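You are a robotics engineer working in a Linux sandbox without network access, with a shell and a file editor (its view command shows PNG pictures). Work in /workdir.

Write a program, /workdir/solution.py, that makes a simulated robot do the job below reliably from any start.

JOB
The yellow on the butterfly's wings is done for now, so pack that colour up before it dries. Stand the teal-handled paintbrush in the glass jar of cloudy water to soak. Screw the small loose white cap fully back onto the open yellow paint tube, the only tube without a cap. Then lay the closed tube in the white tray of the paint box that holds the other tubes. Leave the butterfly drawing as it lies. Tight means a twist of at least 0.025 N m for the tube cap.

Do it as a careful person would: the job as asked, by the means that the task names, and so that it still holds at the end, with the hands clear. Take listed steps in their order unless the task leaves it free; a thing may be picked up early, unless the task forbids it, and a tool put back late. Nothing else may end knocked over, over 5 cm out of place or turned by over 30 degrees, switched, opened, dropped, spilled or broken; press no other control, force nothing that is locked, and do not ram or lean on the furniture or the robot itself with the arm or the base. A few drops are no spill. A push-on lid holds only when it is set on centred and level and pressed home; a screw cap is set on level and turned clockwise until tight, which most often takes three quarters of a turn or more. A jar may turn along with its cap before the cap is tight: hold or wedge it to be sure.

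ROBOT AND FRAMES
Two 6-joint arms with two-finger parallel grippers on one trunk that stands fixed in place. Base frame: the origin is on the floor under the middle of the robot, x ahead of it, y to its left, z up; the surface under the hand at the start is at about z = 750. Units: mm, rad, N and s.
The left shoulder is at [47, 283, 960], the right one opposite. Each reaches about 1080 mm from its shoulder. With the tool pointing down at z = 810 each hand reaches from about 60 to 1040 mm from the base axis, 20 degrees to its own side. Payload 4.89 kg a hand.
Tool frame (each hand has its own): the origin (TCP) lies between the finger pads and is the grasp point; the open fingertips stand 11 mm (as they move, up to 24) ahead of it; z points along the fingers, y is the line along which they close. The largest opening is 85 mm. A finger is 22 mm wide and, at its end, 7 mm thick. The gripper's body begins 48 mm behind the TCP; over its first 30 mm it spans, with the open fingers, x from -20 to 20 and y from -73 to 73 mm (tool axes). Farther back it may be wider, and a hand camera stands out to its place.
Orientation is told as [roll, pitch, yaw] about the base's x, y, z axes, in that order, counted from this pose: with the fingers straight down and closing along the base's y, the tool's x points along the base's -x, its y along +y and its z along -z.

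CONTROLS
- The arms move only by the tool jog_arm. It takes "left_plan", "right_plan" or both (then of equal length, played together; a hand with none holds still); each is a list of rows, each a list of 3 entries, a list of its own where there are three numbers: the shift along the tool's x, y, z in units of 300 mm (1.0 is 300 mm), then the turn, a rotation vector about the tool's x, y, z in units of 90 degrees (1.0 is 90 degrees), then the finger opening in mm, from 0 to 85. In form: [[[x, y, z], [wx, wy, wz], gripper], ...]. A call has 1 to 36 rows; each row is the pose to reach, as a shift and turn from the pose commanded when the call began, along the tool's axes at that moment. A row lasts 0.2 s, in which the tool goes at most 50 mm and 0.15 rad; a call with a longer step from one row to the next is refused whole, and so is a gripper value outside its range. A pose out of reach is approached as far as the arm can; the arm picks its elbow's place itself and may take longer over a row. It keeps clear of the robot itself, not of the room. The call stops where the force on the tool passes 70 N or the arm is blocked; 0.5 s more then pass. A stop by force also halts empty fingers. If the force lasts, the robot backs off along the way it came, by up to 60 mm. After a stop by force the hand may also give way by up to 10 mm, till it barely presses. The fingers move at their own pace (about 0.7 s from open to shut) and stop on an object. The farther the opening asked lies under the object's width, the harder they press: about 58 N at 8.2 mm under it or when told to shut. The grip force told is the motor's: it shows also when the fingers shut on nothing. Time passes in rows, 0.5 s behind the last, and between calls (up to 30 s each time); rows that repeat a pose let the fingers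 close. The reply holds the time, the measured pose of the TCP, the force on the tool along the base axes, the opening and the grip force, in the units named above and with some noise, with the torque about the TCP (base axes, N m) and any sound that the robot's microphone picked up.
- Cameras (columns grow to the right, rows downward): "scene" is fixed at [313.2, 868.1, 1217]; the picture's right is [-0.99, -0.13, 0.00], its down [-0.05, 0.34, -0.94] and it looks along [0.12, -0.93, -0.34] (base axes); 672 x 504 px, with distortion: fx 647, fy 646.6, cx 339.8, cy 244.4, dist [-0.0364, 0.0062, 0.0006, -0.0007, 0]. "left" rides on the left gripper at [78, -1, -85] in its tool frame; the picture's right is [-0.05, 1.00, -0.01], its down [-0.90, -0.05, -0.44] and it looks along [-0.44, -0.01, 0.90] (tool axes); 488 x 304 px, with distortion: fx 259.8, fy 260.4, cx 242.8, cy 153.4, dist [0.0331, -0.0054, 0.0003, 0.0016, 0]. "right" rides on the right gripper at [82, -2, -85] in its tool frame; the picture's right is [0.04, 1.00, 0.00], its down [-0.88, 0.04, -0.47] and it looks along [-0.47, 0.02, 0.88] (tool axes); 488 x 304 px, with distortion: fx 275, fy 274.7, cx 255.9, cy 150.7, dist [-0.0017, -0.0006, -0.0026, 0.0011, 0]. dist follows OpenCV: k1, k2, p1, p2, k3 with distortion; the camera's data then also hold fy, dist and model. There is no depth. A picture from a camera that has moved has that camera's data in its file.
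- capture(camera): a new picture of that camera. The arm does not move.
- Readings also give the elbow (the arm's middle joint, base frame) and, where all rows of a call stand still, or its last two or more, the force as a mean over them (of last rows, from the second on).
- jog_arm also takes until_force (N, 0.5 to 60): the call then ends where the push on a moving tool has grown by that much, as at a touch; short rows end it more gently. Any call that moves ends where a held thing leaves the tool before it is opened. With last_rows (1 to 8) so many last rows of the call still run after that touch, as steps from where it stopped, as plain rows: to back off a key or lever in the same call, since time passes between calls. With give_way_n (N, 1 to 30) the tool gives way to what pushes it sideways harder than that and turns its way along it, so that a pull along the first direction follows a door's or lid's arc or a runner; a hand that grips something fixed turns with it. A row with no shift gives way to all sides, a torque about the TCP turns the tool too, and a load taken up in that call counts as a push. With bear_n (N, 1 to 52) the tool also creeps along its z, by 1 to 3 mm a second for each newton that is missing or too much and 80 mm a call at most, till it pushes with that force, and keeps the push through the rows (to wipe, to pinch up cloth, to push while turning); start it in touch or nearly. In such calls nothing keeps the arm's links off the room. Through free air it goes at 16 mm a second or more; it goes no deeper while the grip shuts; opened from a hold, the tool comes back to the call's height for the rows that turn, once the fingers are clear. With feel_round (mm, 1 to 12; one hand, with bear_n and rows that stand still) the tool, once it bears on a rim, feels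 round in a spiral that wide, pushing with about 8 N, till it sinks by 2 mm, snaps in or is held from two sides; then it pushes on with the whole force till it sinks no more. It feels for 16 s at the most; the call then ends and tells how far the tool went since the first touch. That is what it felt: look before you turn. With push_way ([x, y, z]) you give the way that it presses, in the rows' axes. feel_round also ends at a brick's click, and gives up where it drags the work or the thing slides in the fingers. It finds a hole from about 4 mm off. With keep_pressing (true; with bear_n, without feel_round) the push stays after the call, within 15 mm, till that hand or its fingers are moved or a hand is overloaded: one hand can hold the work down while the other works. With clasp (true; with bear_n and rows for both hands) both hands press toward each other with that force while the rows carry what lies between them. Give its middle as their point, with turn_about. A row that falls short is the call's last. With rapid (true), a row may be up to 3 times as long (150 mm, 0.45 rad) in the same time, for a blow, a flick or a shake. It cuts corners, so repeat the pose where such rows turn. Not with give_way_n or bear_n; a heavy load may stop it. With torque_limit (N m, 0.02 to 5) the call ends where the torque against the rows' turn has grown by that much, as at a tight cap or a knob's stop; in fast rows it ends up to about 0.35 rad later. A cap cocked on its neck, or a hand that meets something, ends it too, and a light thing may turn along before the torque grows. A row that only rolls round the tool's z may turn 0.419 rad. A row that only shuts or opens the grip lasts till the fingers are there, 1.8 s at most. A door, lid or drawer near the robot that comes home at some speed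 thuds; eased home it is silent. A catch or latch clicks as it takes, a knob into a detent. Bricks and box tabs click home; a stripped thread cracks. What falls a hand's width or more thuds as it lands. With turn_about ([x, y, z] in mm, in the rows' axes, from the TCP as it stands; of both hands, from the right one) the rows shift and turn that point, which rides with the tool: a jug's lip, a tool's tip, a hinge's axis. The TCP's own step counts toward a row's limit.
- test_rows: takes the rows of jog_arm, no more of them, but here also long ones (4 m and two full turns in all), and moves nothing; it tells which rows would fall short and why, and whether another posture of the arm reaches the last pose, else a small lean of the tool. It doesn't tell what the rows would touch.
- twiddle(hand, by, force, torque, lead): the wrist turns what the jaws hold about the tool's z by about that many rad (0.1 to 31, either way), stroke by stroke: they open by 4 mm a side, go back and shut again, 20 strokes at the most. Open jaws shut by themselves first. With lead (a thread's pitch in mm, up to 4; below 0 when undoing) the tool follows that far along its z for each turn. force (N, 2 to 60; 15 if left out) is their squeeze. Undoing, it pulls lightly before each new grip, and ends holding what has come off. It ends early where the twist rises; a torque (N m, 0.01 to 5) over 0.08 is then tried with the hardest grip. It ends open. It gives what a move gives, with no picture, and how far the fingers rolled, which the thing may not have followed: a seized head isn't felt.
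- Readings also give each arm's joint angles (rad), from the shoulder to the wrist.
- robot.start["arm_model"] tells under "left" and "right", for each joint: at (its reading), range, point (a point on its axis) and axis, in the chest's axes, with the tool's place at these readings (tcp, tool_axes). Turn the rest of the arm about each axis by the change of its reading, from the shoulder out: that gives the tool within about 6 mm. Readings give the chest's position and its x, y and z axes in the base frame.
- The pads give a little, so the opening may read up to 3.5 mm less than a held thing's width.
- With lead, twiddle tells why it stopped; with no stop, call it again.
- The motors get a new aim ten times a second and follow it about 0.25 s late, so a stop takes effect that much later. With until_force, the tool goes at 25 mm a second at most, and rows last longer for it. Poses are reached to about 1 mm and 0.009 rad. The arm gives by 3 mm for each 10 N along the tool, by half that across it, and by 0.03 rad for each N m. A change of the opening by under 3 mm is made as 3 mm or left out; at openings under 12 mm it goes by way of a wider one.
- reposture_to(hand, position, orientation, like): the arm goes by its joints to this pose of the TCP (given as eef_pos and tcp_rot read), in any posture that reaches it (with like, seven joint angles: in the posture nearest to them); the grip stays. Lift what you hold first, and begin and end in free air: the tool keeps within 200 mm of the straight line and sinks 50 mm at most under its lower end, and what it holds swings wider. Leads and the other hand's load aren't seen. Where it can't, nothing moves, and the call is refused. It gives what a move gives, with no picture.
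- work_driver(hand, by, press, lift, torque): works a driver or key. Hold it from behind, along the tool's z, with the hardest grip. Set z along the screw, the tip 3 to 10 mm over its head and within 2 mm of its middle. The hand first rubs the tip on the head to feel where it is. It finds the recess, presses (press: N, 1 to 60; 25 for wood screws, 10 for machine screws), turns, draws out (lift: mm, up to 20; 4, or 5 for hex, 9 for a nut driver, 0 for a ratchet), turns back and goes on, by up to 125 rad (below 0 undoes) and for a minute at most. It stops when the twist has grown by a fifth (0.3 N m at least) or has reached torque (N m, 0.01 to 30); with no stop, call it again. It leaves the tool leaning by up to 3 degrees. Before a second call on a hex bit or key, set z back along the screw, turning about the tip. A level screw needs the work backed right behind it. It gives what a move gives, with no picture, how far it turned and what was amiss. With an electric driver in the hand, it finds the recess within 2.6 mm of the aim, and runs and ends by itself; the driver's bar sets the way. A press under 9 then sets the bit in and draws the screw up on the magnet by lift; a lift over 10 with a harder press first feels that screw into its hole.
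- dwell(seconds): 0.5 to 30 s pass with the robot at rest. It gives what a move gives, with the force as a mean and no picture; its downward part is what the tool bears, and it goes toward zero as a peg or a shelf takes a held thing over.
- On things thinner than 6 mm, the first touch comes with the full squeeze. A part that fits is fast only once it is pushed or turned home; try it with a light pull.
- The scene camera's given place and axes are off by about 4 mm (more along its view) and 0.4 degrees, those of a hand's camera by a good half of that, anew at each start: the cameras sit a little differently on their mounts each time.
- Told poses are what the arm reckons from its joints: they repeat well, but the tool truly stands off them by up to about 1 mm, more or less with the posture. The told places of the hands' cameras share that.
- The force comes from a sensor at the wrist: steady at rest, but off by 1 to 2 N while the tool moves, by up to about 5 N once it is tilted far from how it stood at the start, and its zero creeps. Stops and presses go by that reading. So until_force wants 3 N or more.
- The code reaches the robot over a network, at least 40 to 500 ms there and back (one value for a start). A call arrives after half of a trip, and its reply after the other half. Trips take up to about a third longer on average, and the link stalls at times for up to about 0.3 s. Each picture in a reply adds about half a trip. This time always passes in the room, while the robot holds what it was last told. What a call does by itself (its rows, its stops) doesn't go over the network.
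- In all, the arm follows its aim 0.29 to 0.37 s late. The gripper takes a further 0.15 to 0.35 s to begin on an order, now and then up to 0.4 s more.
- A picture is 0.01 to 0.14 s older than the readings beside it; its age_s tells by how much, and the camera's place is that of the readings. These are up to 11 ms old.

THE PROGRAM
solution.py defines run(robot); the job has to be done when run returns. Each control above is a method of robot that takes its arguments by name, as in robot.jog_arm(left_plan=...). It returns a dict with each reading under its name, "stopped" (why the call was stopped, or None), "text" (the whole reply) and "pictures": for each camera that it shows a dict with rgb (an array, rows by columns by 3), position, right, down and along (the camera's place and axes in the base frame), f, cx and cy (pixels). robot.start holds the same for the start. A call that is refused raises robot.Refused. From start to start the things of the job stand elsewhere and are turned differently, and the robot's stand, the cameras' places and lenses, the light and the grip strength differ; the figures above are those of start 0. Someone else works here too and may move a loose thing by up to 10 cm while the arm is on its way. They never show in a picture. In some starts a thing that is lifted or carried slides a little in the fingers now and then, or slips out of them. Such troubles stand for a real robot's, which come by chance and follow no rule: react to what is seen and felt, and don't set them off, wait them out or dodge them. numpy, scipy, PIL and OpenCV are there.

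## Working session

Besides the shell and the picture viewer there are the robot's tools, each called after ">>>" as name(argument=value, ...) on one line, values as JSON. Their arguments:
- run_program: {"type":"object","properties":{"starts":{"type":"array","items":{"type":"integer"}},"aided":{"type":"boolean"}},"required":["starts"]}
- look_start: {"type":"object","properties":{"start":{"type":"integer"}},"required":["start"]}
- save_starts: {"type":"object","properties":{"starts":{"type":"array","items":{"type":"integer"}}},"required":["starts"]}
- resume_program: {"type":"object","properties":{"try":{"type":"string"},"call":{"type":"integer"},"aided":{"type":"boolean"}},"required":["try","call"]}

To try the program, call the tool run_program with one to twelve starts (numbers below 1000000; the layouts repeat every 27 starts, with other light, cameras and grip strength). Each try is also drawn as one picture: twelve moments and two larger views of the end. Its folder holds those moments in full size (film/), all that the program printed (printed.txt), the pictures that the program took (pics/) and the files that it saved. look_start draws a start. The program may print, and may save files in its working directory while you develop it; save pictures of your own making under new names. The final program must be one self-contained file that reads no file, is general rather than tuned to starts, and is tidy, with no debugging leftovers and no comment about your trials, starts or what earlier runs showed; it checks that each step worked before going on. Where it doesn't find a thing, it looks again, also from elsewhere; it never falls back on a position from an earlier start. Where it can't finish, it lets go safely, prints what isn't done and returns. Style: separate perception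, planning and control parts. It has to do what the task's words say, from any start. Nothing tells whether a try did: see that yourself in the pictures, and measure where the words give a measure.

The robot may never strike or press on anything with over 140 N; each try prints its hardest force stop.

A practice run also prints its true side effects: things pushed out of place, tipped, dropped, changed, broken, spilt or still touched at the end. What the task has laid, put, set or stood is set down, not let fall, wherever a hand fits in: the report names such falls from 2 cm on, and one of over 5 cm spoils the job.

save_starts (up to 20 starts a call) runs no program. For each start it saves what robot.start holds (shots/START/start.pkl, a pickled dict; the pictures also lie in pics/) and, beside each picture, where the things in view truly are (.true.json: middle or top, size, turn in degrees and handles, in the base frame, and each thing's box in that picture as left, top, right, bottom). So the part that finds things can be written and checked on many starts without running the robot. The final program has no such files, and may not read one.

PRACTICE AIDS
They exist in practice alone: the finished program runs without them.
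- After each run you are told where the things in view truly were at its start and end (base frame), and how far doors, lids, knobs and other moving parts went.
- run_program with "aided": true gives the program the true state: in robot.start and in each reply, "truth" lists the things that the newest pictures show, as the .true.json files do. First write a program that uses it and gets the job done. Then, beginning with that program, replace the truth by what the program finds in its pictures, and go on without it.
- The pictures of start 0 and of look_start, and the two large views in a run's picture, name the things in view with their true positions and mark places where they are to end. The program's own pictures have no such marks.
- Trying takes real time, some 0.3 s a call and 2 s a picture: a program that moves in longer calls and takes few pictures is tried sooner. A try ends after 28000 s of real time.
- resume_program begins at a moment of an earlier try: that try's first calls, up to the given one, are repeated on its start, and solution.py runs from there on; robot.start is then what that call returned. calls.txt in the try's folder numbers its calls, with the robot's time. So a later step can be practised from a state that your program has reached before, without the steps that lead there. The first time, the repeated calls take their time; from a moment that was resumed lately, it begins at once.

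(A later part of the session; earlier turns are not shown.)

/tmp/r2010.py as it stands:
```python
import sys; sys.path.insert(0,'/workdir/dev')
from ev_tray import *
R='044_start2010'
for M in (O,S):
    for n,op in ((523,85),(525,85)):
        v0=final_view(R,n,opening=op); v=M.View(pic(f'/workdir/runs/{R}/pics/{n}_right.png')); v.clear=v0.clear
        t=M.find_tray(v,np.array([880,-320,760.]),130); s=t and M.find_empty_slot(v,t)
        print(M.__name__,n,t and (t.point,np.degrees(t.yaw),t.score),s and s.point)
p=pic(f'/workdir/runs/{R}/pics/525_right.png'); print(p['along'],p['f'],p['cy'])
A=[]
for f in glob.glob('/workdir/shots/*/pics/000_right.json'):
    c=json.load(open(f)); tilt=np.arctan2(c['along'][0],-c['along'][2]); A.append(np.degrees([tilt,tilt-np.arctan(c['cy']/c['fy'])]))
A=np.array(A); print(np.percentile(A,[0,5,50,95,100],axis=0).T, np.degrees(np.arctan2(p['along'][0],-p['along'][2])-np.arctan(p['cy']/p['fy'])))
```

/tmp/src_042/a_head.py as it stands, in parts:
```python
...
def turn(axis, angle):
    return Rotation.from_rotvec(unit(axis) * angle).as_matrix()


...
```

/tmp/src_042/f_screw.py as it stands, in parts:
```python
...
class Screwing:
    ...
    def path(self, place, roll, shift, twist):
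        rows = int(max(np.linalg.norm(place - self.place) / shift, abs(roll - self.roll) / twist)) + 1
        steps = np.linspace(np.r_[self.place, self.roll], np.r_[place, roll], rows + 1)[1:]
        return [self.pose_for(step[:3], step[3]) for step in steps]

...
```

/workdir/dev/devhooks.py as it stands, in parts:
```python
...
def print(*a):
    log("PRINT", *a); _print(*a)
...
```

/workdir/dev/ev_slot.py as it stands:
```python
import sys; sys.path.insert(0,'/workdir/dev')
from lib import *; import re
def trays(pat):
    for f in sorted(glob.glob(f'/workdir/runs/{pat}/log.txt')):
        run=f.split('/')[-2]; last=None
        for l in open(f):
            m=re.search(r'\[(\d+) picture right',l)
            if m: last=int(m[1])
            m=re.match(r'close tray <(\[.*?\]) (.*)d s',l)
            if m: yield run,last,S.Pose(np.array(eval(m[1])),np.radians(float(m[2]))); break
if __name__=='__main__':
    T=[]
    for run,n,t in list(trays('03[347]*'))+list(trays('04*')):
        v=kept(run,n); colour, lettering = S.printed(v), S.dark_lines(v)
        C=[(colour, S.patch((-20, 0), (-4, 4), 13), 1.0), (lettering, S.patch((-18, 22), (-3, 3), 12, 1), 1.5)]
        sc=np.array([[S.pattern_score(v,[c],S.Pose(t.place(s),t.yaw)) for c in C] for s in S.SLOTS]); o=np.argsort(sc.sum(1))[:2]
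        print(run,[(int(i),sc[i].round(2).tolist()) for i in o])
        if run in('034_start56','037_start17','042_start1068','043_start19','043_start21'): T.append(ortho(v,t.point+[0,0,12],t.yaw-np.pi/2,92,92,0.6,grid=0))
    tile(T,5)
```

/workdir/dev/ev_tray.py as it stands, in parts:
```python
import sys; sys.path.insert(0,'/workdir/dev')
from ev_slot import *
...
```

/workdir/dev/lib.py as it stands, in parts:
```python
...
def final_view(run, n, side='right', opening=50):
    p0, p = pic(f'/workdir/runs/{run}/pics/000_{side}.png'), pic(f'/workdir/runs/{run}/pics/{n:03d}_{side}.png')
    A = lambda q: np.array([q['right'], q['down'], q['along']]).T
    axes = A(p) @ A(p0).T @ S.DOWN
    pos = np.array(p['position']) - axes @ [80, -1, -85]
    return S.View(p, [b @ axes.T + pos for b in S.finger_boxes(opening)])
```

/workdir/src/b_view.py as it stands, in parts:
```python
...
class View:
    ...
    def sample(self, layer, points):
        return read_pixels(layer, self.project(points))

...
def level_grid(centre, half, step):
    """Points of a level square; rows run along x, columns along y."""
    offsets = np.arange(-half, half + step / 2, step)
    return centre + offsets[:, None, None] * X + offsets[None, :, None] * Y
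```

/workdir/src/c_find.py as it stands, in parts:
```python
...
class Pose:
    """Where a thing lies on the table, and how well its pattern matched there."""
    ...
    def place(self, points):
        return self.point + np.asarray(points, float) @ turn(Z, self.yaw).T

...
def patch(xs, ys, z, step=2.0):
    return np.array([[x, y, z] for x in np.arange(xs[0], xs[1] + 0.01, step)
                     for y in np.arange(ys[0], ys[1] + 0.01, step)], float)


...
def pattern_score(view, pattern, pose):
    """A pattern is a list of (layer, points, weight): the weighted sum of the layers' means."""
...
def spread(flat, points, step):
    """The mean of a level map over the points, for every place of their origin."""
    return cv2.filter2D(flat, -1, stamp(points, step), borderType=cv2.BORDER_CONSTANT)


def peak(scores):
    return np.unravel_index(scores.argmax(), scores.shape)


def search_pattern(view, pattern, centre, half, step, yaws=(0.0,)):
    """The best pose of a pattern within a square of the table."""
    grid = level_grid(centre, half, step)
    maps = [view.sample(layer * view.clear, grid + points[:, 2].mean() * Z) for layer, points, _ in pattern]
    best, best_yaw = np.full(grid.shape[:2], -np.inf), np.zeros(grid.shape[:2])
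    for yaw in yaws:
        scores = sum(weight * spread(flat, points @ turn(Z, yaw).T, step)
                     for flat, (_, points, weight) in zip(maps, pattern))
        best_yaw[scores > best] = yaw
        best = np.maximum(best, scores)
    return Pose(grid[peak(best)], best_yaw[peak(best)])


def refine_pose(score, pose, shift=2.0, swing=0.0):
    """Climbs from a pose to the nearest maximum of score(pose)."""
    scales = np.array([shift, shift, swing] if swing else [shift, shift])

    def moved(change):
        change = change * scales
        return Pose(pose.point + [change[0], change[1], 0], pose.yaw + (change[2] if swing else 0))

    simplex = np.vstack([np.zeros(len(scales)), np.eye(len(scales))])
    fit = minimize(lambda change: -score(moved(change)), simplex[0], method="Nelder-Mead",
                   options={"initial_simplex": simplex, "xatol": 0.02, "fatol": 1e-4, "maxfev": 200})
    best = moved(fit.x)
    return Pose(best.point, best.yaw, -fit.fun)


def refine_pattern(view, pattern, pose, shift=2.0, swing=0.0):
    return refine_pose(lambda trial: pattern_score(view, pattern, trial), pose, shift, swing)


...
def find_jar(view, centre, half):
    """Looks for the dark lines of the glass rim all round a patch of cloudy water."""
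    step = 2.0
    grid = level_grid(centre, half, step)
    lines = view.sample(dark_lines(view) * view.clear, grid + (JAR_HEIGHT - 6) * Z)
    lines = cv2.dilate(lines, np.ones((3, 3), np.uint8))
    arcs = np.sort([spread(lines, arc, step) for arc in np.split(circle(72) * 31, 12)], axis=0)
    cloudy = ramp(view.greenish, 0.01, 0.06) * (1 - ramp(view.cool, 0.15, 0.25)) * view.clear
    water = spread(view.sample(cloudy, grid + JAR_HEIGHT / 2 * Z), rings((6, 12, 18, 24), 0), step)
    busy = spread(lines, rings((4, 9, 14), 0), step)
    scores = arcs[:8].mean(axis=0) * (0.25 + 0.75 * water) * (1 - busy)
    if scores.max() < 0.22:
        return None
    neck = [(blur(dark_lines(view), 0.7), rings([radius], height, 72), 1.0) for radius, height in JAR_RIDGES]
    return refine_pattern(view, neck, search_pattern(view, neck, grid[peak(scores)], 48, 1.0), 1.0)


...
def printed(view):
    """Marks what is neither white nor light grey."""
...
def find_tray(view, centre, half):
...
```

```bash
cd /workdir && cat src/h_job.py; cat runs/044_start2010/printed.txt | tail -20
```

```text
# ======================================================================================
# The job
# ======================================================================================

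ATTEMPTS = 7
LEFT_SPOTS = [(360, 270), (600, 300), (360, 480), (380, 40), (620, 60), (600, 520)]
MIDDLE_SPOTS = [(420, -60), (330, -220), (600, -100), (350, 100), (600, 120), (520, -220)]
RIGHT_SPOTS = [(790, -320), (720, -460), (740, -100), (520, -350)]
BRUSH_LEAN = np.radians(26)


# ---- The brush goes into the jar ----

def note_jar(bench, jar):
    bench.standing["jar"] = np.vstack([np.c_[jar + rings([JAR_RADIUS - 14], height, 8), np.full(8, 17.0)]
                                       for height in (20, 50, JAR_HEIGHT - 12)])


def bring_brush_over(bench, jar, tip):
    """Holds the bristles over the jar's mouth, with the handle leaning away from the middle of the table."""
    arm, doubted = bench.left, False
    for _ in range(5):
        yaws = azimuth(jar - bench.spot(520, -100)) + np.radians([0, -20, 20, -40, 40, -60, 60, -80, -100])
        bench.travel(arm, [(jar + 70 * heading(yaw - np.pi / 2) + 170 * Z, tool_axes(yaw)) for yaw in yaws])
        before = View(bench.link.picture("scene"))
        seen = find_jar(arm.look(), jar, 150)
        log("jar", seen)  # DEV
        if seen is None:
            break
        moved, jar = level_distance(seen.point, jar), seen.point
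        note_jar(bench, jar)
        if moved < 25:
            entries = [tool_axes(yaw, np.pi / 2 - BRUSH_LEAN) for yaw in yaws]
            bench.travel(arm, [(jar + (JAR_HEIGHT + 15) * Z - axes @ tip, axes) for axes in entries])
            if (doubted and moved < 6) or jar_stayed(before, View(bench.link.picture("scene")), jar):
                return jar
            doubted = True
    raise Setback("the jar is no longer where it was seen")


def brush_stands_in(bench, jar):
    views = [bench.look_down(bench.left, jar + offset * Y, SURVEY_HEIGHT) for offset in (-60, 60)]
    ends = find_standing_brush(views, jar)
    if ends is None:
        bench.standing.pop("brush", None)
        return False
    bench.standing["brush"] = balls_along(*ends, 20)
    return True


def take_brush(bench):
    """Picks up the brush by its handle; if it lies too near the jar for that, it is first laid further off."""
    arm = bench.left
    brush = bench.locate(arm, "brush", find_brush, LEFT_SPOTS, 200)
    if not bench.approaches(arm, BRUSH, brush, 6.0):
        grasps = [replace(BRUSH, along=along) for along in (45, -20, 65, -45, 85, -65)]
        brush = bench.shift(arm, grasps, brush, lambda place: bench.approaches(arm, BRUSH, place, 25.0))
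    bench.take(arm, BRUSH, brush)


def soak_brush(bench):
    arm, tried_before = bench.left, "jar" in bench.standing
    jar = bench.locate(arm, "jar", find_jar, LEFT_SPOTS, 260).point
    note_jar(bench, jar)
    if tried_before and brush_stands_in(bench, jar):
        return
    take_brush(bench)
    tip, end = arm.load.in_hand([[along, 0, BRUSH_RADIUS] for along in BRUSH.ends])
    jar = bring_brush_over(bench, bench.on_table(jar), tip)

    axes = arm.aim[1]
    foot = jar - 22 * unit(at_height(axes[:, 2], 0)) + (JAR_FLOOR + 2) * Z
    entry, inside = arm.aim[0], foot - axes @ tip
    bench.standing["brush"] = balls_along(foot, inside + axes @ end, 20)
    arm.feel(inside - entry, shift=5)
    log("inserted", arm.pose[0] - inside, arm.width, arm.squeeze)  # DEV
    arm.look()  # DEV
    if arm.pose[0][2] > inside[2] + 18:
        arm.move(entry, shift=15)
        del bench.standing["brush"]
        raise Setback("the brush did not go down into the jar")
    arm.release()
    arm.set_fingers(40)
    arm.move_by(-60 * axes[:, 2], 20)
    if not brush_stands_in(bench, jar):
        raise Setback("the brush does not show in the jar")


# ---- The cap goes onto the tube ----

def hold_up(bench, point, slope):
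    """The right hand holds a point of its load up toward the left hand. Returns where that point then is."""
    facing, meeting = facing_axes(slope), bench.spot(450, -140, 80)
    in_hand = bench.right.load.in_hand(point)
    bench.travel(bench.left, [(meeting + HOLDING_AXES @ in_hand - 85 * facing[:, 2], facing)])
    bench.travel(bench.right, [(meeting, HOLDING_AXES)])
    position, axes = bench.right.pose
    return position + axes @ in_hand


def stand_up_lying_cap(bench, cap):
    """The right hand takes the cap by its mouth and hands its top to the left, which stands it on the table."""
    left, right = bench.left, bench.right
    bench.travel(right, bench.approaches(right, LYING_CAP, cap))
    if bench.pick_up(right, LYING_CAP, cap):
        bench.put_down(right, right.load.turned_round())
        return
    bench.make_room(cap.point)
    beyond_pads = hold_up(bench, [LYING_CAP.along + FINGER_HALF_WIDTH + 2, 0, 5], 0.0)
    left.set_fingers(22)
    inward = left.aim[1][:, 2]
    left.move(beyond_pads - (fingertip_reach(0) + 12) * inward, shift=15)
    left.feel(12 * inward)
    right.look(), left.look()  # DEV
    left.close_firmly(STANDING_CAP.width)
    log("handed", left.width, left.squeeze, left.reading("force"))  # DEV
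    if left.holding:
        right.release()
        left.load = Load(STANDING_CAP, cap, (cap.place((fingertip_reach(0) + 6) * Z), tool_axes(-0.5)))
    left.move_by(-60 * inward, 10)
    bench.let_go()


def topple_cap(bench, cap):
    """Lays a cap that stands on its top on its side."""
    arm = bench.right
    bench.take(arm, replace(STANDING_CAP, yaws=(-90, -45, 0)), cap)
    leant = arm.aim[1] @ turn(Y, np.radians(-50))
    bench.put_down(arm, [(cap.place(9 * Z) - fingertip_reach(0) * leant[:, 2], leant)])


def shift_tube(bench, tube, point):
    """Lays the tube elsewhere in the middle of the table, well away from a point."""
    def suits(place):
        return level_distance(place.point, point) > 100 and level_distance(place.point, MIDDLE_SPOTS[0]) < 150

    return bench.shift(bench.right, [OPEN_TUBE], bench.home_in(bench.right, OPEN_TUBE, tube), suits)


def inspect_cap(bench):
    for speck in bench.finds(bench.right, find_cap, MIDDLE_SPOTS, STANDING_CAP.hover):
        result = study_cap(bench.look_round(bench.right, speck.point, 50), speck.point)
        log("cap", *(result or [None]))  # DEV
        if result:
            return result
    return None, None


def ready_cap(bench, tube):
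    """Sees to it that the loose cap stands on its mouth, clear of the tube. Returns the poses of both."""
    for _ in range(6):
        stance, cap = inspect_cap(bench)
        if cap is None:
            shift_tube(bench, tube, tube.point)
            raise Setback("the cap is nowhere to be seen")
        if np.all(np.abs(tube.local(cap.point)[:2]) < [65, 42]):
            tube = shift_tube(bench, tube, cap.point)
        elif stance == "lying":
            stand_up_lying_cap(bench, cap)
        elif stance == "inverted":
            topple_cap(bench, cap)
        else:
            return cap, tube
    raise Setback("the cap does not come to stand on its mouth")


def close_tube(bench):
    """The right hand holds the tube up, the left screws the cap on, and the tube goes back on the table."""
    left, right = bench.left, bench.right
    bench.set_aside(left)
    tube = bench.locate(right, "tube", find_tube, MIDDLE_SPOTS, OPEN_TUBE.hover)
    bench.calibrate(right, OPEN_TUBE, tube)
    cap, tube = (None, tube) if tube.capped else ready_cap(bench, tube)
    bench.take(right, OPEN_TUBE, tube)
    bench.make_room((cap or tube).point)
    if cap:
        bench.calibrate(left, STANDING_CAP, cap)
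        bench.take(left, STANDING_CAP, cap)

    roll = right.load.pose.roll
    neck = hold_up(bench, tube_axis_point(TUBE_NECK, roll), tube_slope(roll))
    screwing = Screwing(left, right, facing_axes(tube_slope(roll)), neck)
    try:
        if cap:
            screwing.start_thread()
        else:
            screwing.reach_over_cap()
        twist = screwing.tighten()
    finally:
        screwing.withdraw()
    print(f"The cap is tight: it holds a twist of {twist:.3f} N m.")
    right.look()  # DEV
    bench.set_aside(left)
    bench.put_down(right, right.load.turned_round() + [right.load.home])


# ---- The tube goes into the tray ----

class Stowing:
    """The closed tube's way to the tray. Pictures taken beforehand tell afterwards where it has come to lie."""

    def __init__(self, bench, tube):
        self.bench, self.arm = bench, bench.right
        self.way = bench.look_down(self.arm, tube.point + [120, -80, 0], SURVEY_HEIGHT)
        self.way.hide(tube.place(box_corners((-50, 55), (-22, 22), (0, 15))))
        self.way_pose = self.arm.aim
        self.tray = bench.locate(self.arm, "tray", find_tray, RIGHT_SPOTS, 190)
        self.overview, self.overview_pose = self.arm.look(), self.arm.aim
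        self.slot = find_empty_slot(self.overview, self.tray)
        log("slot", self.slot)  # DEV
        if self.slot is None:
            raise Setback("the tray shows no empty slot")

    def slot_of(self, tray):
        return Pose(tray.place(self.tray.local(self.slot.point)), tray.yaw)

    def look_from(self, pose):
        self.bench.travel(self.arm, [pose])
        return self.arm.look()

    def lay_in_slot(self):
        for above, lowest in zip(slot_poses(self.slot, 30), slot_poses(self.slot, 0)):
            if self.bench.route(self.arm, lowest) and self.bench.route(self.arm, above):
                break
        tray = find_tray_again(self.overview, self.look_from(above), self.tray)
        if tray is None or level_distance(self.slot_of(tray).point, self.slot.point) > 5:
            raise Setback("the tray is no longer where it was seen")
        position, axes = lowest
        self.arm.move(position + 10 * Z, shift=15)
        self.arm.trim(position + 10 * Z, axes)
        self.arm.feel(-10 * Z)
        log("lowered", self.arm.pose[0] - position, self.arm.width, self.arm.squeeze, self.arm.reading("force"), axes[0, 2])  # DEV
        self.arm.look()  # DEV
        self.arm.release(4.5)
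        self.arm.move_by(30 * Z, 10)

    def find_stray_tube(self):
        """The tube's pose, or None if it lies in its slot."""
        self.arm.opening = 85
        view = self.look_from(self.overview_pose)
        tray = find_tray_again(self.overview, view, self.tray) or self.tray
        tube = find_laid_tube(self.overview.carried(self.tray, tray), view, tray.point, 170)
        if tube and lies_in_slot(tube, self.slot_of(tray)):
            return None
        middle = self.bench.on_table(self.way_pose[0] + 80 * X)
        tube = tube or find_laid_tube(self.way, self.look_from(self.way_pose), middle, 260)
        if tube is None:
            raise Setback("the tube does not show in its slot")
        return tube


def stow_tube(bench):
    """Lays the tube in the empty slot. A tube that ends anywhere else is fetched back for another try."""
    arm = bench.right
    tube = bench.locate(arm, "tube", find_tube, MIDDLE_SPOTS, CLOSED_TUBE.hover)
    stowing = Stowing(bench, tube)
    bench.take(arm, CLOSED_TUBE, tube)
    home = arm.load.home
    with suppress(Dropped):
        stowing.lay_in_slot()
    for aside in (0, 12, -12):
        stray = stowing.find_stray_tube()
        if stray is None:
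            return
        stray = Pose(stray.place(aside * Y), stray.yaw)
        with suppress(Dropped):
            bench.travel(arm, bench.approaches(arm, STRAY_TUBE, stray))
            bench.pick_up(arm, STRAY_TUBE, stray)
            bench.put_down(arm, [home])
            break
    raise Setback("the tube came to lie outside its slot")


def persist(bench, step):
    """Tries a step until it has worked; after a setback the hands let go and it starts afresh."""
    for _ in range(ATTEMPTS):
        try:
            step(bench)
            return True
        except (Setback, ValueError, IndexError, ArithmeticError, cv2.error) as setback:
            isinstance(setback, Setback) or log(__import__("traceback").format_exc())  # DEV
            print(f"Setback: {setback}.")
            bench.let_go()
    return False


def run(robot):
    bench = Bench(robot)
    if not persist(bench, soak_brush):
        print("Not done: the brush does not stand in the jar.")
    # The arms work low over the table only if they know where the jar stands.
    if "jar" not in bench.standing or not persist(bench, close_tube):
        print("Not done: the tube is not closed, and not in its tray.")
    elif not persist(bench, stow_tube):
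        print("Not done: the tube is closed, but not in its tray.")
    bench.let_go()
The cap is tight: it holds a twist of 0.104 N m.
Setback: the right hand has no clear way.
Setback: the right hand has no clear way.
Setback: the right hand has no clear way.
Setback: the right hand has no clear way.
Setback: the right hand has no clear way.
Setback: the right hand has no clear way.
Setback: the right hand has no clear way.
Not done: the tube is closed, but not in its tray.
```

```bash
cd /workdir && cat > /tmp/r2.py <<'EOF'
import sys; sys.path.insert(0,'/workdir/dev')
from ev_tray import *
R='044_start2010'
for n in (523,525):
    v=final_view(R,n,opening=85)
    colour=S.printed(v); label=-S.TUBE_LABEL; patch=S.patch; sp=S.slot_points
    bands = [(colour, sp(patch((label - 9, label + 9), (-4.5, 4.5), 14, 3)), 1.0),
             (colour, sp(patch((16, 31), (-6, 6), 12, 3)), -0.5),
             (colour, sp(patch((-41, -29), (-6, 6), 14, 3)), -0.5),
             (v.grey, np.vstack([patch((-86, -80), (-84, 78), 14, 6), patch((54, 84), (-84, 78), 14, 6)]), 0.5),
             (v.grey, np.vstack([patch((-112, -100), (-84, 78), 14, 6), patch((100, 112), (-84, 78), 14, 6)]), -0.3)]
    print(n, v.position)
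    for z in (750,760):
      for yaws in (np.arange(-90,90,6),np.arange(90,270,6)):
        r=S.search_pattern(v,bands,np.array([880,-320,z*1.]),130,3.0,np.radians(yaws))
        f=S.refine_pattern(v,bands,r,3.0,0.03)
        print(z,r.point,np.degrees(r.yaw),round(S.pattern_score(v,bands,r),2),'->',f.point.round(1),round(np.degrees(f.yaw),1),round(f.score,2),
          [round(S.pattern_score(v,[b],f),2) for b in bands],[round(float(v.sample(v.clear,f.place(b[1])).mean()),2) for b in bands])
EOF
python /tmp/r2.py; ls runs/044_start2010/pics | tail -30; grep -i "tray\|paint box" runs/044_start2010/*.txt | head
```

```text
523 [ 708.8 -319.5 1156.1]
750 [ 894. -315.  750.] 0.0 1.15 -> [ 895.  -311.2  750. ] -1.4 1.17 [0.74, 0.0, 0.0, 0.5, -0.07] [1.0, 1.0, 1.0, 1.0, 1.0]
750 [ 951. -330.  750.] 180.0 0.83 -> [ 955.2 -331.2  750. ] 178.7 0.91 [0.86, 0.0, -0.25, 0.38, -0.08] [1.0, 1.0, 1.0, 1.0, 1.0]
760 [ 891. -315.  760.] 0.0 1.13 -> [ 890.4 -311.8  760. ] -2.2 1.14 [0.72, 0.0, 0.0, 0.5, -0.08] [1.0, 1.0, 1.0, 1.0, 1.0]
760 [ 951. -321.  760.] 180.0 0.92 -> [ 950.8 -320.3  760. ] 180.7 0.92 [0.87, 0.0, -0.25, 0.38, -0.07] [1.0, 1.0, 1.0, 1.0, 1.0]
525 [ 810.1 -320.6 1035.5]
750 [ 894. -312.  750.] 0.0 1.25 -> [ 893.4 -311.1  750. ] -1.1 1.27 [0.77, 0.0, -0.0, 0.5, -0.0] [1.0, 1.0, 0.71, 0.77, 0.5]
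750 [ 951. -336.  750.] 180.0 0.85 -> [ 954.  -336.3  750. ] 178.8 0.91 [0.87, 0.0, -0.25, 0.38, -0.08] [1.0, 1.0, 1.0, 1.0, 1.0]
760 [ 891. -315.  760.] -6.000000000000001 1.21 -> [ 890.7 -319.8  760. ] -2.5 1.24 [0.74, 0.0, -0.0, 0.5, 0.0] [1.0, 1.0, 0.64, 0.76, 0.5]
760 [ 951. -321.  760.] 180.0 0.91 -> [ 952.3 -320.9  760. ] 180.6 0.92 [0.87, 0.0, -0.25, 0.38, -0.07] [1.0, 1.0, 1.0, 1.0, 1.0]
438_right.json
438_right.png
472_right.json
472_right.png
474_right.json
474_right.png
477_right.json
477_right.png
479_right.json
479_right.png
481_right.json
481_right.png
482_right.json
482_right.png
484_right.json
484_right.png
517_right.json
517_right.png
519_right.json
519_right.png
521_right.json
521_right.png
523_right.json
523_right.png
525_right.json
525_right.png
526_right.json
526_right.png
529_right.json
529_right.png
runs/044_start2010/printed.txt:Not done: the tube is closed, but not in its tray.
```

```bash
cd /workdir && cat >> /tmp/r2.py <<'EOF'
    centre=np.array([880,-320,760.]); grid=S.level_grid(centre,130,3.0)
    maps=[v.sample(l*v.clear,grid+p[:,2].mean()*S.Z) for l,p,_ in bands]
    for yaw in (0,np.pi):
        parts=[w*S.spread(m,p@S.turn(S.Z,yaw).T,3.0) for m,(_,p,w) in zip(maps,bands)]
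        sc=sum(parts); k=S.peak(sc); print('raw',yaw,grid[k],sc[k],[round(float(q[k]),2) for q in parts])
    r=S.search_pattern(v,bands,centre,130,3.0,np.radians(np.arange(0,360,6))); print('full',r)
    print('find',S.find_tray(v,centre,130))
    for c in ((850,-320),(951,-321)):
        print('find',c,S.find_tray(v,np.array([*c,755.]),260 if c[0]==850 else 130))
EOF
python /tmp/r2.py | grep -v "^7[56]0"; python /tmp/r2010.py; ls runs/044_start2010
```

```text
523 [ 708.8 -319.5 1156.1]
raw 0 [ 891. -315.  760.] 1.1485257 [0.72, -0.0, 0.0, 0.5, -0.07]
raw 3.141592653589793 [ 951. -321.  760.] 1.1608708 [0.87, 0.0, -0.0, 0.38, -0.08]
full Pose(point=array([ 951., -321.,  760.]), yaw=np.float64(3.141592653589793), score=0.0)
find Pose(point=array([ 944.65, -329.1 ,  760.  ]), yaw=np.float64(3.1125608115418073), score=np.float64(0.6404606103897095))
find (850, -320) Pose(point=array([ 893.05, -318.71,  755.  ]), yaw=np.float64(-0.03396203027250578), score=np.float64(0.9707311987876892))
find (951, -321) Pose(point=array([ 893.05, -318.71,  755.  ]), yaw=np.float64(-0.03396203027250578), score=np.float64(0.9707311987876892))
525 [ 810.1 -320.6 1035.5]
raw 0 [ 891. -318.  760.] 1.0890695 [0.71, -0.0, -0.0, 0.38, -0.0]
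raw 3.141592653589793 [ 951. -321.  760.] 1.1572869 [0.86, 0.0, -0.0, 0.38, -0.08]
full Pose(point=array([ 951., -321.,  760.]), yaw=np.float64(3.141592653589793), score=0.0)
find Pose(point=array([ 944.34, -329.26,  760.  ]), yaw=np.float64(3.114414652181489), score=np.float64(0.6397304534912109))
find (850, -320) Pose(point=array([ 892.59, -318.84,  755.  ]), yaw=np.float64(6.246935501612924), score=np.float64(1.065718173980713))
find (951, -321) Pose(point=array([ 892.59, -318.84,  755.  ]), yaw=np.float64(6.246935501612924), score=np.float64(1.065718173980713))
O 523 (array([ 951.79, -321.5 ,  760.  ]), np.float64(177.45829182554274), np.float64(0.1775600165128708)) [ 913.55 -251.74  760.  ]
O 525 (array([ 952.56, -320.72,  760.  ]), np.float64(178.45810161446693), np.float64(0.20633748173713684)) [ 913.1  -251.63  760.  ]
S 523 (array([ 944.64, -329.  ,  760.  ]), np.float64(178.37698872755539), np.float64(0.6380911469459534)) None
S 525 (array([ 944.25, -329.39,  760.  ]), np.float64(178.45445726221232), np.float64(0.6372327208518982)) None
[0.4767, 0.0632, -0.8768] 289.1 146.9
[[ 20.25  20.93  25.53  29.42  30.5 ]
 [-14.12 -10.12  -4.15   0.18   3.6 ]] 1.6436251318811987
calls.txt
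film
film.png
pics
printed.txt
solution.py
```

```bash
cd /workdir && rm -rf /tmp/src_044 && cp -r src /tmp/src_044 && python - <<'EOF'
p='src/c_find.py'; s=open(p).read()
old=s[s.index('def search_pattern('):s.index('def refine_pose(')]
new='''def search_pattern(view, pattern, centre, half, step, yaws=(0.0,)):
    """The best pose of a pattern whose origin lies within a square of the table."""
    margin = int(max(np.hypot(*points[:, :2].T).max() for _, points, _ in pattern) / step) + 1
    ground, square = level_grid(centre, half + margin * step, step), np.s_[margin:-margin, margin:-margin]
    maps = [view.sample(layer * view.clear, ground + points[:, 2].mean() * Z) for layer, points, _ in pattern]
    grid = ground[square]
    best, best_yaw = np.full(grid.shape[:2], -np.inf), np.zeros(grid.shape[:2])
    for yaw in yaws:
        scores = sum(weight * spread(flat, points @ turn(Z, yaw).T, step)[square]
                     for flat, (_, points, weight) in zip(maps, pattern))
        best_yaw[scores > best] = yaw
        best = np.maximum(best, scores)
    return Pose(grid[peak(best)], best_yaw[peak(best)])


'''
s=s.replace(old,new)
s=s.replace('grid[peak(scores)], 48, 1.0), 1.0)','grid[peak(scores)], 20, 1.0), 1.0)')
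open(p,'w').write(s)
EOF
grep -n "search_pattern" src/*.py; cat dev/build.sh; cat dev/lib.py; cat dev/ev_burn.py; cat dev/ev_slot.py
```

```text
src/c_find.py:51:def search_pattern(view, pattern, centre, half, step, yaws=(0.0,)):
src/c_find.py:156:    return refine_pattern(view, neck, search_pattern(view, neck, grid[peak(scores)], 20, 1.0), 1.0)
src/c_find.py:233:    rough = search_pattern(view, shape + label, centre, half, 2.5, np.radians(np.arange(0, 360, 10)))
src/c_find.py:288:    rough = search_pattern(view, bands, centre, half, 3.0, np.radians(np.arange(0, 360, 6)))
src/c_find.py:340:    rough = search_pattern(after, pattern, centre, half, 2.5, np.radians(np.arange(-90, 90, 10)))
src/d_cap.py:32:        fits.append(refine_pattern(view, pattern, search_pattern(view, pattern, centre, half, 1.5), 1.5))
#!/bin/bash
# build.sh [final] : concatenates src into solution.py (dev build keeps "# DEV" lines and the hooks)
cd /workdir
if [ "$1" = final ]; then cat src/*.py | grep -v '# DEV$' > solution.py
else cat src/*.py dev/devhooks.py $1 > solution.py; fi
python3 -c "import ast;ast.parse(open('/workdir/solution.py').read())" && wc -l solution.py
import glob, json, pickle, sys, types
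import numpy as np, cv2
from PIL import Image
S = types.ModuleType('S'); sys.modules['S'] = S
exec(compile(''.join(open(f).read() for f in sorted(glob.glob('/workdir/src/*.py'))), 'src', 'exec'), S.__dict__)
np.set_printoptions(precision=2, suppress=True, linewidth=200)
def truth(s):
    out = {}
    for c in ['scene','left','right']:
        for t in json.load(open(f'/workdir/shots/{s%27}/pics/000_{c}.true.json'))['things']:
            if t['name']=='tube cap' and t['tilt']==90: continue
            out[t['name']] = t
    return out
def shot(s, cam):
    d = pickle.load(open(f'/workdir/shots/{s}/start.pkl','rb'))
    hid = [] if cam=='scene' else [b @ S.DOWN.T + d[cam+'_eef_pos'] for b in S.finger_boxes(85)]
    return S.View(d['pictures'][cam], hid)
def pic(path):
    p = json.load(open(path[:-4]+'.json')); p['rgb'] = np.array(Image.open(path).convert('RGB')); return p
def tile(ims, cols, out='/tmp/a.png'):
    ims = [np.clip(i,0,255).astype(np.uint8) for i in ims]
    ims = [np.dstack([i]*3) if i.ndim==2 else i for i in ims]
    h, w = max(i.shape[0] for i in ims), max(i.shape[1] for i in ims)
    W = np.zeros((h*((len(ims)+cols-1)//cols), w*cols, 3), np.uint8)
    for k,i in enumerate(ims): W[h*(k//cols):h*(k//cols)+i.shape[0], w*(k%cols):w*(k%cols)+i.shape[1]] = i
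    Image.fromarray(W).save(out)
def ortho(v, c, yaw, hx, hy, step, layer=None, grid=10):
    a, b = np.arange(-hx, hx, step), np.arange(-hy, hy, step)
    P = np.array(c,float) + a[None,:,None]*S.heading(yaw) + b[:,None,None]*S.heading(yaw-np.pi/2)
    im = v.sample(v.rgb if layer is None else layer, P).copy()
    if grid:
        for i in np.where(np.abs((a+step/2) % grid) < step)[0]:
            for j in np.where(np.abs((b+step/2) % grid) < step)[0]: im[j:j+2,i:i+2] = (255,0,0) if abs(a[i])>1 and abs(b[j])>1 else (0,0,255)
    return im

S.log = lambda *a: None
def kept(run, n):
    d = pickle.load(open((glob.glob(f'/workdir/runs/{run}/view_{n:03d}.pkl') or glob.glob(f'/workdir/runs/{run}*/**/view_{n:03d}.pkl', recursive=True))[0],'rb'))
    v = S.View(d['picture'], d['fingers'], d['shift']); v.d = d; return v
def final_view(run, n, side='right', opening=50):
    p0, p = pic(f'/workdir/runs/{run}/pics/000_{side}.png'), pic(f'/workdir/runs/{run}/pics/{n:03d}_{side}.png')
    A = lambda q: np.array([q['right'], q['down'], q['along']]).T
    axes = A(p) @ A(p0).T @ S.DOWN
    pos = np.array(p['position']) - axes @ [80, -1, -85]
    return S.View(p, [b @ axes.T + pos for b in S.finger_boxes(opening)])
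import sys; sys.path.insert(0,'/workdir/dev')
from lib import *; import re, collections
from multiprocessing import Pool
cv2.setNumThreads(1)
O = types.ModuleType('O'); sys.modules['O'] = O
exec(compile(''.join(open(f).read() for f in sorted(glob.glob('/tmp/src_042/*.py'))), 'old', 'exec'), O.__dict__); O.log=S.log
LEVELS=(0,255,285)
def job(a):
    run,n,side,kind,name,p=a
    d=kept(run,n).d
    fn={'cap':'find_cap' if side=='right' else 'find_standing_cap'}.get(name,'find_'+name)
    half=130 if name!='cap' else 60
    ref=getattr(O,fn)(O.View(d['picture'],d['fingers'],d['shift']),p,half)
    if ref is None: return None
    p0=pic(f'/workdir/runs/{run}/pics/000_{side}.png')['rgb'][:170].reshape(-1,3).astype(float); c=np.log(p0[:,2]+12)-np.log(p0[:,0]+12)
    red=np.median(p0[c<np.percentile(c,40),0]); out=[]
    for level in LEVELS:
        q=dict(d['picture']); q['rgb']=np.clip(np.asarray(q['rgb'],float)*(level or red)/red,0,255)
        for M in (S,):
            g=getattr(M,fn)(M.View(q,d['fingers'],d['shift']),p,half)
            tol=8 if kind=='survey' else (1.0 if name=='cap' and side=='left' else 3)
            out.append('miss' if g is None else 'ok' if S.level_distance(g.point,ref.point)<tol and (kind=='survey' or (abs(S.wrap(g.yaw-ref.yaw))<0.08 and getattr(g,'capped',0)==getattr(ref,'capped',0))) else 'off')
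    return (name,side,kind=='survey'),out
J=[]
for f in sorted(glob.glob('/workdir/runs/03[34]*/log.txt')):
    run=f.split('/')[-2]; txt=open(f).read(); last=None
    for l in txt.split('\n'):
        m=re.search(r'\[(\d+) picture (left|right)',l)
        if m: last=(int(m[1]),m[2])
        m=re.match(r'(\w*) ?(cap|tube|jar|brush|tray) <(\[.*?\])',l)
        if m and last and m[1]!='laid': J.append((run,*last,m[1],m[2],np.array(eval(m[3])))); last=None
if __name__=='__main__':
    with Pool(2) as P: R=[r for r in P.map(job,J) if r]
    for k in sorted({r[0] for r in R}):
        A=np.array([r[1] for r in R if r[0]==k])
        print(k,len(A),' | '.join(f"{LEVELS[i]} m{(A[:,i]=='miss').sum()} o{(A[:,i]=='off').sum()}" for i in range(A.shape[1])))
import sys; sys.path.insert(0,'/workdir/dev')
from lib import *; import re
def trays(pat):
    for f in sorted(glob.glob(f'/workdir/runs/{pat}/log.txt')):
        run=f.split('/')[-2]; last=None
        for l in open(f):
            m=re.search(r'\[(\d+) picture right',l)
            if m: last=int(m[1])
            m=re.match(r'close tray <(\[.*?\]) (.*)d s',l)
            if m: yield run,last,S.Pose(np.array(eval(m[1])),np.radians(float(m[2]))); break
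if __name__=='__main__':
    T=[]
    for run,n,t in list(trays('03[347]*'))+list(trays('04*')):
        v=kept(run,n); colour, lettering = S.printed(v), S.dark_lines(v)
        C=[(colour, S.patch((-20, 0), (-4, 4), 13), 1.0), (lettering, S.patch((-18, 22), (-3, 3), 12, 1), 1.5)]
        sc=np.array([[S.pattern_score(v,[c],S.Pose(t.place(s),t.yaw)) for c in C] for s in S.SLOTS]); o=np.argsort(sc.sum(1))[:2]
        print(run,[(int(i),sc[i].round(2).tolist()) for i in o])
        if run in('034_start56','037_start17','042_start1068','043_start19','043_start21'): T.append(ortho(v,t.point+[0,0,12],t.yaw-np.pi/2,92,92,0.6,grid=0))
    tile(T,5)
```

```bash
cd /workdir && sed -n 1,60p src/d_cap.py; grep -n "find_cap\b\|find_cap(" src/*.py; grep -n "def sample" -B2 -A8 src/b_view.py; grep -n "def read_pixels" -A12 src/b_view.py; grep -n "def project" -A16 src/b_view.py
```

```text
# ---- Cap: its pose is its middle; when it lies on its side, yaw is toward its closed top ----

CAP_LENGTH = 12.0
CAP_MOUTH_RADIUS, CAP_TOP_RADIUS = 5.5, 4.6


def above_surroundings(layer, reach):
    steps = np.clip(128 + 80 * layer, 0, 255).astype(np.uint8)
    return (steps.astype(np.float32) - cv2.medianBlur(steps, 2 * int(reach) + 1)) / 80


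def near_streaks(mask, length):
    """Marks the blobs of a mask that run on for more than so many pixels, and a margin round them."""
    _, labels, stats, _ = cv2.connectedComponentsWithStats(mask.astype(np.uint8))
    streaks = mask & (np.hypot(stats[:, cv2.CC_STAT_WIDTH], stats[:, cv2.CC_STAT_HEIGHT]) > length)[labels]
    return cv2.dilate(streaks.astype(np.float32), None, iterations=int(length / 10) + 1)


def find_cap(view, centre, half):
    """A small colourless speck with bare table all round it, whichever way up it lies."""
    reach = 14 * view.pixels_per_mm(centre)
    cooler, lighter = (above_surroundings(layer, reach) for layer in (view.cool, view.light))
    speck = np.maximum(ramp(cooler, 0.04, 0.12), ramp(np.abs(lighter), 0.12, 0.35))
    rods = near_streaks(lighter * view.clear < -0.6, 2.5 * reach)
    colourless = ramp(cooler, -0.2, -0.08) * (1 - view.teal) * ramp(view.light, -1.6, -1.2)
    bare = (1 - speck) * (1 - view.yellow) * ramp(view.light, -1.3, -0.9)
    paper = ramp(view.cool, 0.15, 0.3)
    fits = []
    for ground, mark in ((bare * (1 - paper), speck), (0.95 * bare * paper, ramp(np.abs(lighter), 0.03, 0.12))):
        pattern = [(mark * colourless * (1 - rods), rings((1, 2.5, 3.5, 4.5), 7), 1.0),
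                   (ground, rings((9.5, 11), 7), 0.7), (ground, rings((13, 16, 19), 5), 1.3)]
        fits.append(refine_pattern(view, pattern, search_pattern(view, pattern, centre, half, 1.5), 1.5))
    best = max(fits, key=lambda pose: pose.score)
    return best if best.score > np.interp(view.pixels_per_mm(centre), [0.8, 1.2], [2.3, 2.5]) else None


def end_ring(view, pose, radius):
    """The lightness round the upper end of a standing cap."""
    return view.sample(view.light, pose.place(rings([radius], CAP_LENGTH)))


def fit_cap_end(view, rough):
    """Either end of a standing cap shows from above as a light ring round a darker middle."""
    def contrast(pose):
        return end_ring(view, pose, 4.0) - end_ring(view, pose, 2.3)

    start = max((Pose(point) for point in rough.place(patch((-7, 7), (-7, 7), 0, 0.5))),
                key=lambda pose: np.percentile(contrast(pose), 20))
    best = refine_pose(lambda pose: np.sqrt(np.clip(contrast(pose), 0, None)).mean(), start, 0.4)
    return Pose(best.point, 0.0, float(np.percentile(contrast(best), 20)))


def find_standing_cap(view, centre, half):
    for rough in (find_cap(view, centre, half), Pose(centre)):
        end = rough and fit_cap_end(view, rough)
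        if end and end.score > 0.13:
            return end
    return None


src/d_cap.py:19:def find_cap(view, centre, half):
src/d_cap.py:54:    for rough in (find_cap(view, centre, half), Pose(centre)):
src/d_cap.py:96:    specks = [(view, find_cap(view, point, 40)) for view in views]
src/h_job.py:141:    for speck in bench.finds(bench.right, find_cap, MIDDLE_SPOTS, STANDING_CAP.hover):
113-        return self.position + rays * ((point - self.position) @ normal / (rays @ normal))[:, None]
114-
115:    def sample(self, layer, points):
116-        return read_pixels(layer, self.project(points))
117-
118-    def pixels_per_mm(self, point):
119-        return self.focal[0] / ((point - self.position) @ self.axes[2])
120-
121-
122-def likeness(view, points, other_view, other_points):
123-    """The correlation of the colours that two views show at corresponding points."""
37:def read_pixels(layer, pixels):
38-    pixels = np.asarray(pixels, np.float32)
39-    grid = pixels.reshape(-1, pixels.shape[-2] if pixels.ndim > 1 else 1, 2)
40-    values = cv2.remap(layer, grid, None, cv2.INTER_LINEAR)
41-    return values.reshape(pixels.shape[:-1] + layer.shape[2:])
42-
43-
44-def log_colours(rgb):
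45-    """Red, green and blue on a log scale. Overexposed wood gets its tint back as long as its blue is not clipped."""
46-    def lead(difference, channel):
47-        bright = (rgb[..., channel] > 225) & ~clipped[channel]
48-        return max(float(np.median(difference[bright])), 0.02) if bright.mean() > 0.02 else 0.02
49-
96:    def project(self, points, shift=0.0):
97-        local = (np.asarray(points, float) - self.position - shift) @ self.axes.T
98-        x, y = np.moveaxis(np.clip(local[..., :2] / np.maximum(local[..., 2:], 1.0), -4, 4), -1, 0)
99-        k1, k2, p1, p2, k3 = self.dist
100-        r2 = np.minimum(x * x + y * y, 2.5)
101-        gain = 1 + r2 * (k1 + r2 * (k2 + r2 * k3))
102-        bent = np.stack([x * gain + 2 * p1 * x * y + p2 * (r2 + 2 * x * x),
103-                         y * gain + 2 * p2 * x * y + p1 * (r2 + 2 * y * y)], -1)
104-        return bent * self.focal + self.middle
105-
106-    def rays(self, pixels):
107-        matrix = np.array([[self.focal[0], 0, self.middle[0]], [0, self.focal[1], self.middle[1]], [0, 0, 1]])
108-        flat = cv2.undistortPoints(np.asarray(pixels, float).reshape(-1, 1, 2), matrix, self.dist)[:, 0]
109-        return np.c_[flat, np.ones(len(flat))] @ self.axes
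110-
111-    def on_plane(self, pixels, point, normal=Z):
112-        rays = self.rays(pixels)
```

```bash
cd /workdir && python /tmp/r2010.py | grep "^S"; time python dev/ev_tray.py; time python dev/ev_burn.py
```

```text
S 523 (array([ 890.54, -318.94,  760.  ]), np.float64(-2.257615705378525), np.float64(0.99355548620224)) [ 934.49 -252.62  760.  ]
S 525 (array([ 891.3 , -318.85,  760.  ]), np.float64(357.870846235278), np.float64(1.0747920274734497)) [ 935.1  -252.43  760.  ]
real 29 missed 0 across>3 0 >20 0 median [0.05 0.06 0.03] max [4.55 0.23 3.19]
255 29 missed 0 across>3 0 >20 0 median [0.1  0.12 0.1 ] max [4.77 0.58 3.15]
285 29 missed 5 across>3 0 >20 0 median [0.25 0.2  0.13] max [1.87 0.86 2.  ]
320 29 missed 5 across>3 2 >20 0 median [0.25 0.18 0.16] max [2.49 7.17 2.11]
043_start19 [ 856.02 -357.98  753.  ] Pose(point=array([ 901.38, -292.63,  753.  ]), yaw=np.float64(6.222208821449649), score=0.0)
043_start21 [ 903.22 -311.78  745.8 ] Pose(point=array([ 948.49, -246.36,  745.8 ]), yaw=np.float64(6.223560742939772), score=0.0)
('brush', 'left', False) 28 0 m0 o0 | 255 m0 o0 | 285 m2 o1
('brush', 'left', True) 14 0 m0 o0 | 255 m1 o0 | 285 m2 o0
('cap', 'left', False) 45 0 m0 o0 | 255 m2 o0 | 285 m11 o1
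('cap', 'right', False) 16 0 m0 o0 | 255 m0 o1 | 285 m1 o4
('cap', 'right', True) 16 0 m0 o0 | 255 m0 o0 | 285 m1 o0
('jar', 'left', False) 28 0 m0 o0 | 255 m0 o0 | 285 m1 o0
('jar', 'left', True) 14 0 m0 o0 | 255 m0 o0 | 285 m1 o0
('tray', 'right', False) 14 0 m0 o0 | 255 m0 o0 | 285 m2 o0
('tray', 'right', True) 14 0 m0 o0 | 255 m0 o0 | 285 m0 o0
('tube', 'right', False) 88 0 m0 o0 | 255 m0 o0 | 285 m0 o1
('tube', 'right', True) 29 0 m0 o0 | 255 m0 o0 | 285 m1 o0
real	0m50.960s
user	1m30.921s
sys	0m0.348s

real	4m9.784s
user	8m9.118s
sys	0m5.184s
```

```bash
cd /workdir && sed -n 60,130p src/d_cap.py; cat runs/044_start2002/printed.txt; grep -n -i "short\|stop" runs/044_start2002/calls.txt | cut -c1-260 | head
```

```text
def silhouette(view, points):
    """Evenly spaced pixels round the outline of a convex body."""
    hull = cv2.convexHull(view.project(points).astype(np.float32))[:, 0]
    hull = np.vstack([hull, hull[:1]])
    way = np.r_[0, np.cumsum(np.linalg.norm(np.diff(hull, axis=0), axis=1))]
    stations = np.linspace(0, way[-1], 48, endpoint=False)
    return np.c_[np.interp(stations, way, hull[:, 0]), np.interp(stations, way, hull[:, 1])]


def lying_cap_rims(margin):
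    across = circle(24) @ [Y, Z, X]
    return np.vstack([side * (CAP_LENGTH / 2 + margin) * X + radius * Z + (radius + margin) * across
                      for side, radius in ((-1, CAP_MOUTH_RADIUS), (1, CAP_TOP_RADIUS))])


def fit_lying_cap(view, point, yaws):
    """For each yaw, where the cap's outline and its dark ends match best."""
    reach = 14 * view.pixels_per_mm(point)
    cooler, lighter = (above_surroundings(layer, reach) for layer in (view.cool, view.light))
    body = ramp(cooler, 0, max(view.sample(cooler, point + rings((1, 2, 3), 8)).mean(), 0.05))
    dark = ramp(-lighter, 0.2, 1.2)
    solid = np.maximum(body, ramp(-lighter, 0.4, 0.8))

    def score(pose):
        total = sum(weight * read_pixels(solid, silhouette(view, pose.place(lying_cap_rims(margin)))).mean()
                    for margin, weight in ((-0.7, 1.0), (0.7, -1.0)))
        facing = unit(view.position - pose.point) @ heading(pose.yaw)
        end = [CAP_LENGTH / 2, 0, CAP_TOP_RADIUS] if facing > 0 else [-CAP_LENGTH / 2, 0, CAP_MOUTH_RADIUS]
        return total + abs(facing) * view.sample(dark, pose.place(end + np.arange(-2, 3)[:, None] * Y)).mean()

    return [refine_pose(score, Pose(point, yaw), 0.8) for yaw in yaws]


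def study_cap(views, point):
    """From views all round: "upright", "inverted" or "lying" with the cap's pose, or None if it is no cap."""
    specks = [(view, find_cap(view, point, 40)) for view in views]
    specks = [(view, speck) for view, speck in specks if speck and level_distance(speck.point, point) < 10]
    log("specks", [round(speck.score, 2) for _, speck in specks])  # DEV
    if len(specks) < max(2, len(views) - 1) or np.mean([speck.score for _, speck in specks]) < 2.66:
        return None
    ends = [(view, fit_cap_end(view, speck)) for view, speck in specks]
    log("ring", [round(end.score, 2) for _, end in ends])  # DEV
    ringed = np.mean([end.score for _, end in ends])
    if ringed < 0.25:
        point, yaws = np.mean([speck.point for _, speck in specks], axis=0), np.radians(np.arange(0, 360, 7.5))
        fits = max(zip(*(fit_lying_cap(view, point, yaws) for view, _ in specks)),
                   key=lambda poses: sum(pose.score for pose in poses))
        log("lying fit", [round(pose.score, 2) for pose in fits])  # DEV
        if np.mean([pose.score for pose in fits]) > max(0.45, 3 * ringed):
            return "lying", Pose(np.mean([pose.point for pose in fits], axis=0), fits[0].yaw)
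    if ringed < 0.14:
        return None
    broad = np.mean([end_ring(view, end, 5.0) - end_ring(view, end, 1.5) for view, end in ends])
    log("broad", broad)  # DEV
    return "inverted" if broad > 0.65 else "upright", Pose(np.mean([end.point for _, end in ends], axis=0))


def find_dot(view, layer, point, axes, radius, leeway):
    """Where a layer stands out most above a ring round it, in the x-y plane of axes: the pixel and the contrast."""
    offsets = level_grid(np.zeros(3), leeway + radius, 0.25)
    layer = blur(layer, 0.8)
    values = view.sample(layer, point + offsets @ axes.T)
    ring = np.max([view.sample(layer, point + (offsets + radius * way) @ axes.T) for way in circle(16)], axis=0)
    cell = peak(values - ring)
    middle, contrast = offsets[cell], float(values[cell] - ring[cell])
    for _ in range(3 if contrast > 0 else 0):
        weights = np.clip(values - ring[cell], 0, None) * (np.linalg.norm(offsets - middle, axis=2) < radius)
        middle = np.tensordot(weights, offsets, 2) / weights.sum()
    return view.project(point + axes @ middle), contrast

Setback: the left arm stopped on its way: it fell short.
Setback: the cap is not in the fingers.
The cap is tight: it holds a twist of 0.136 N m.
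```

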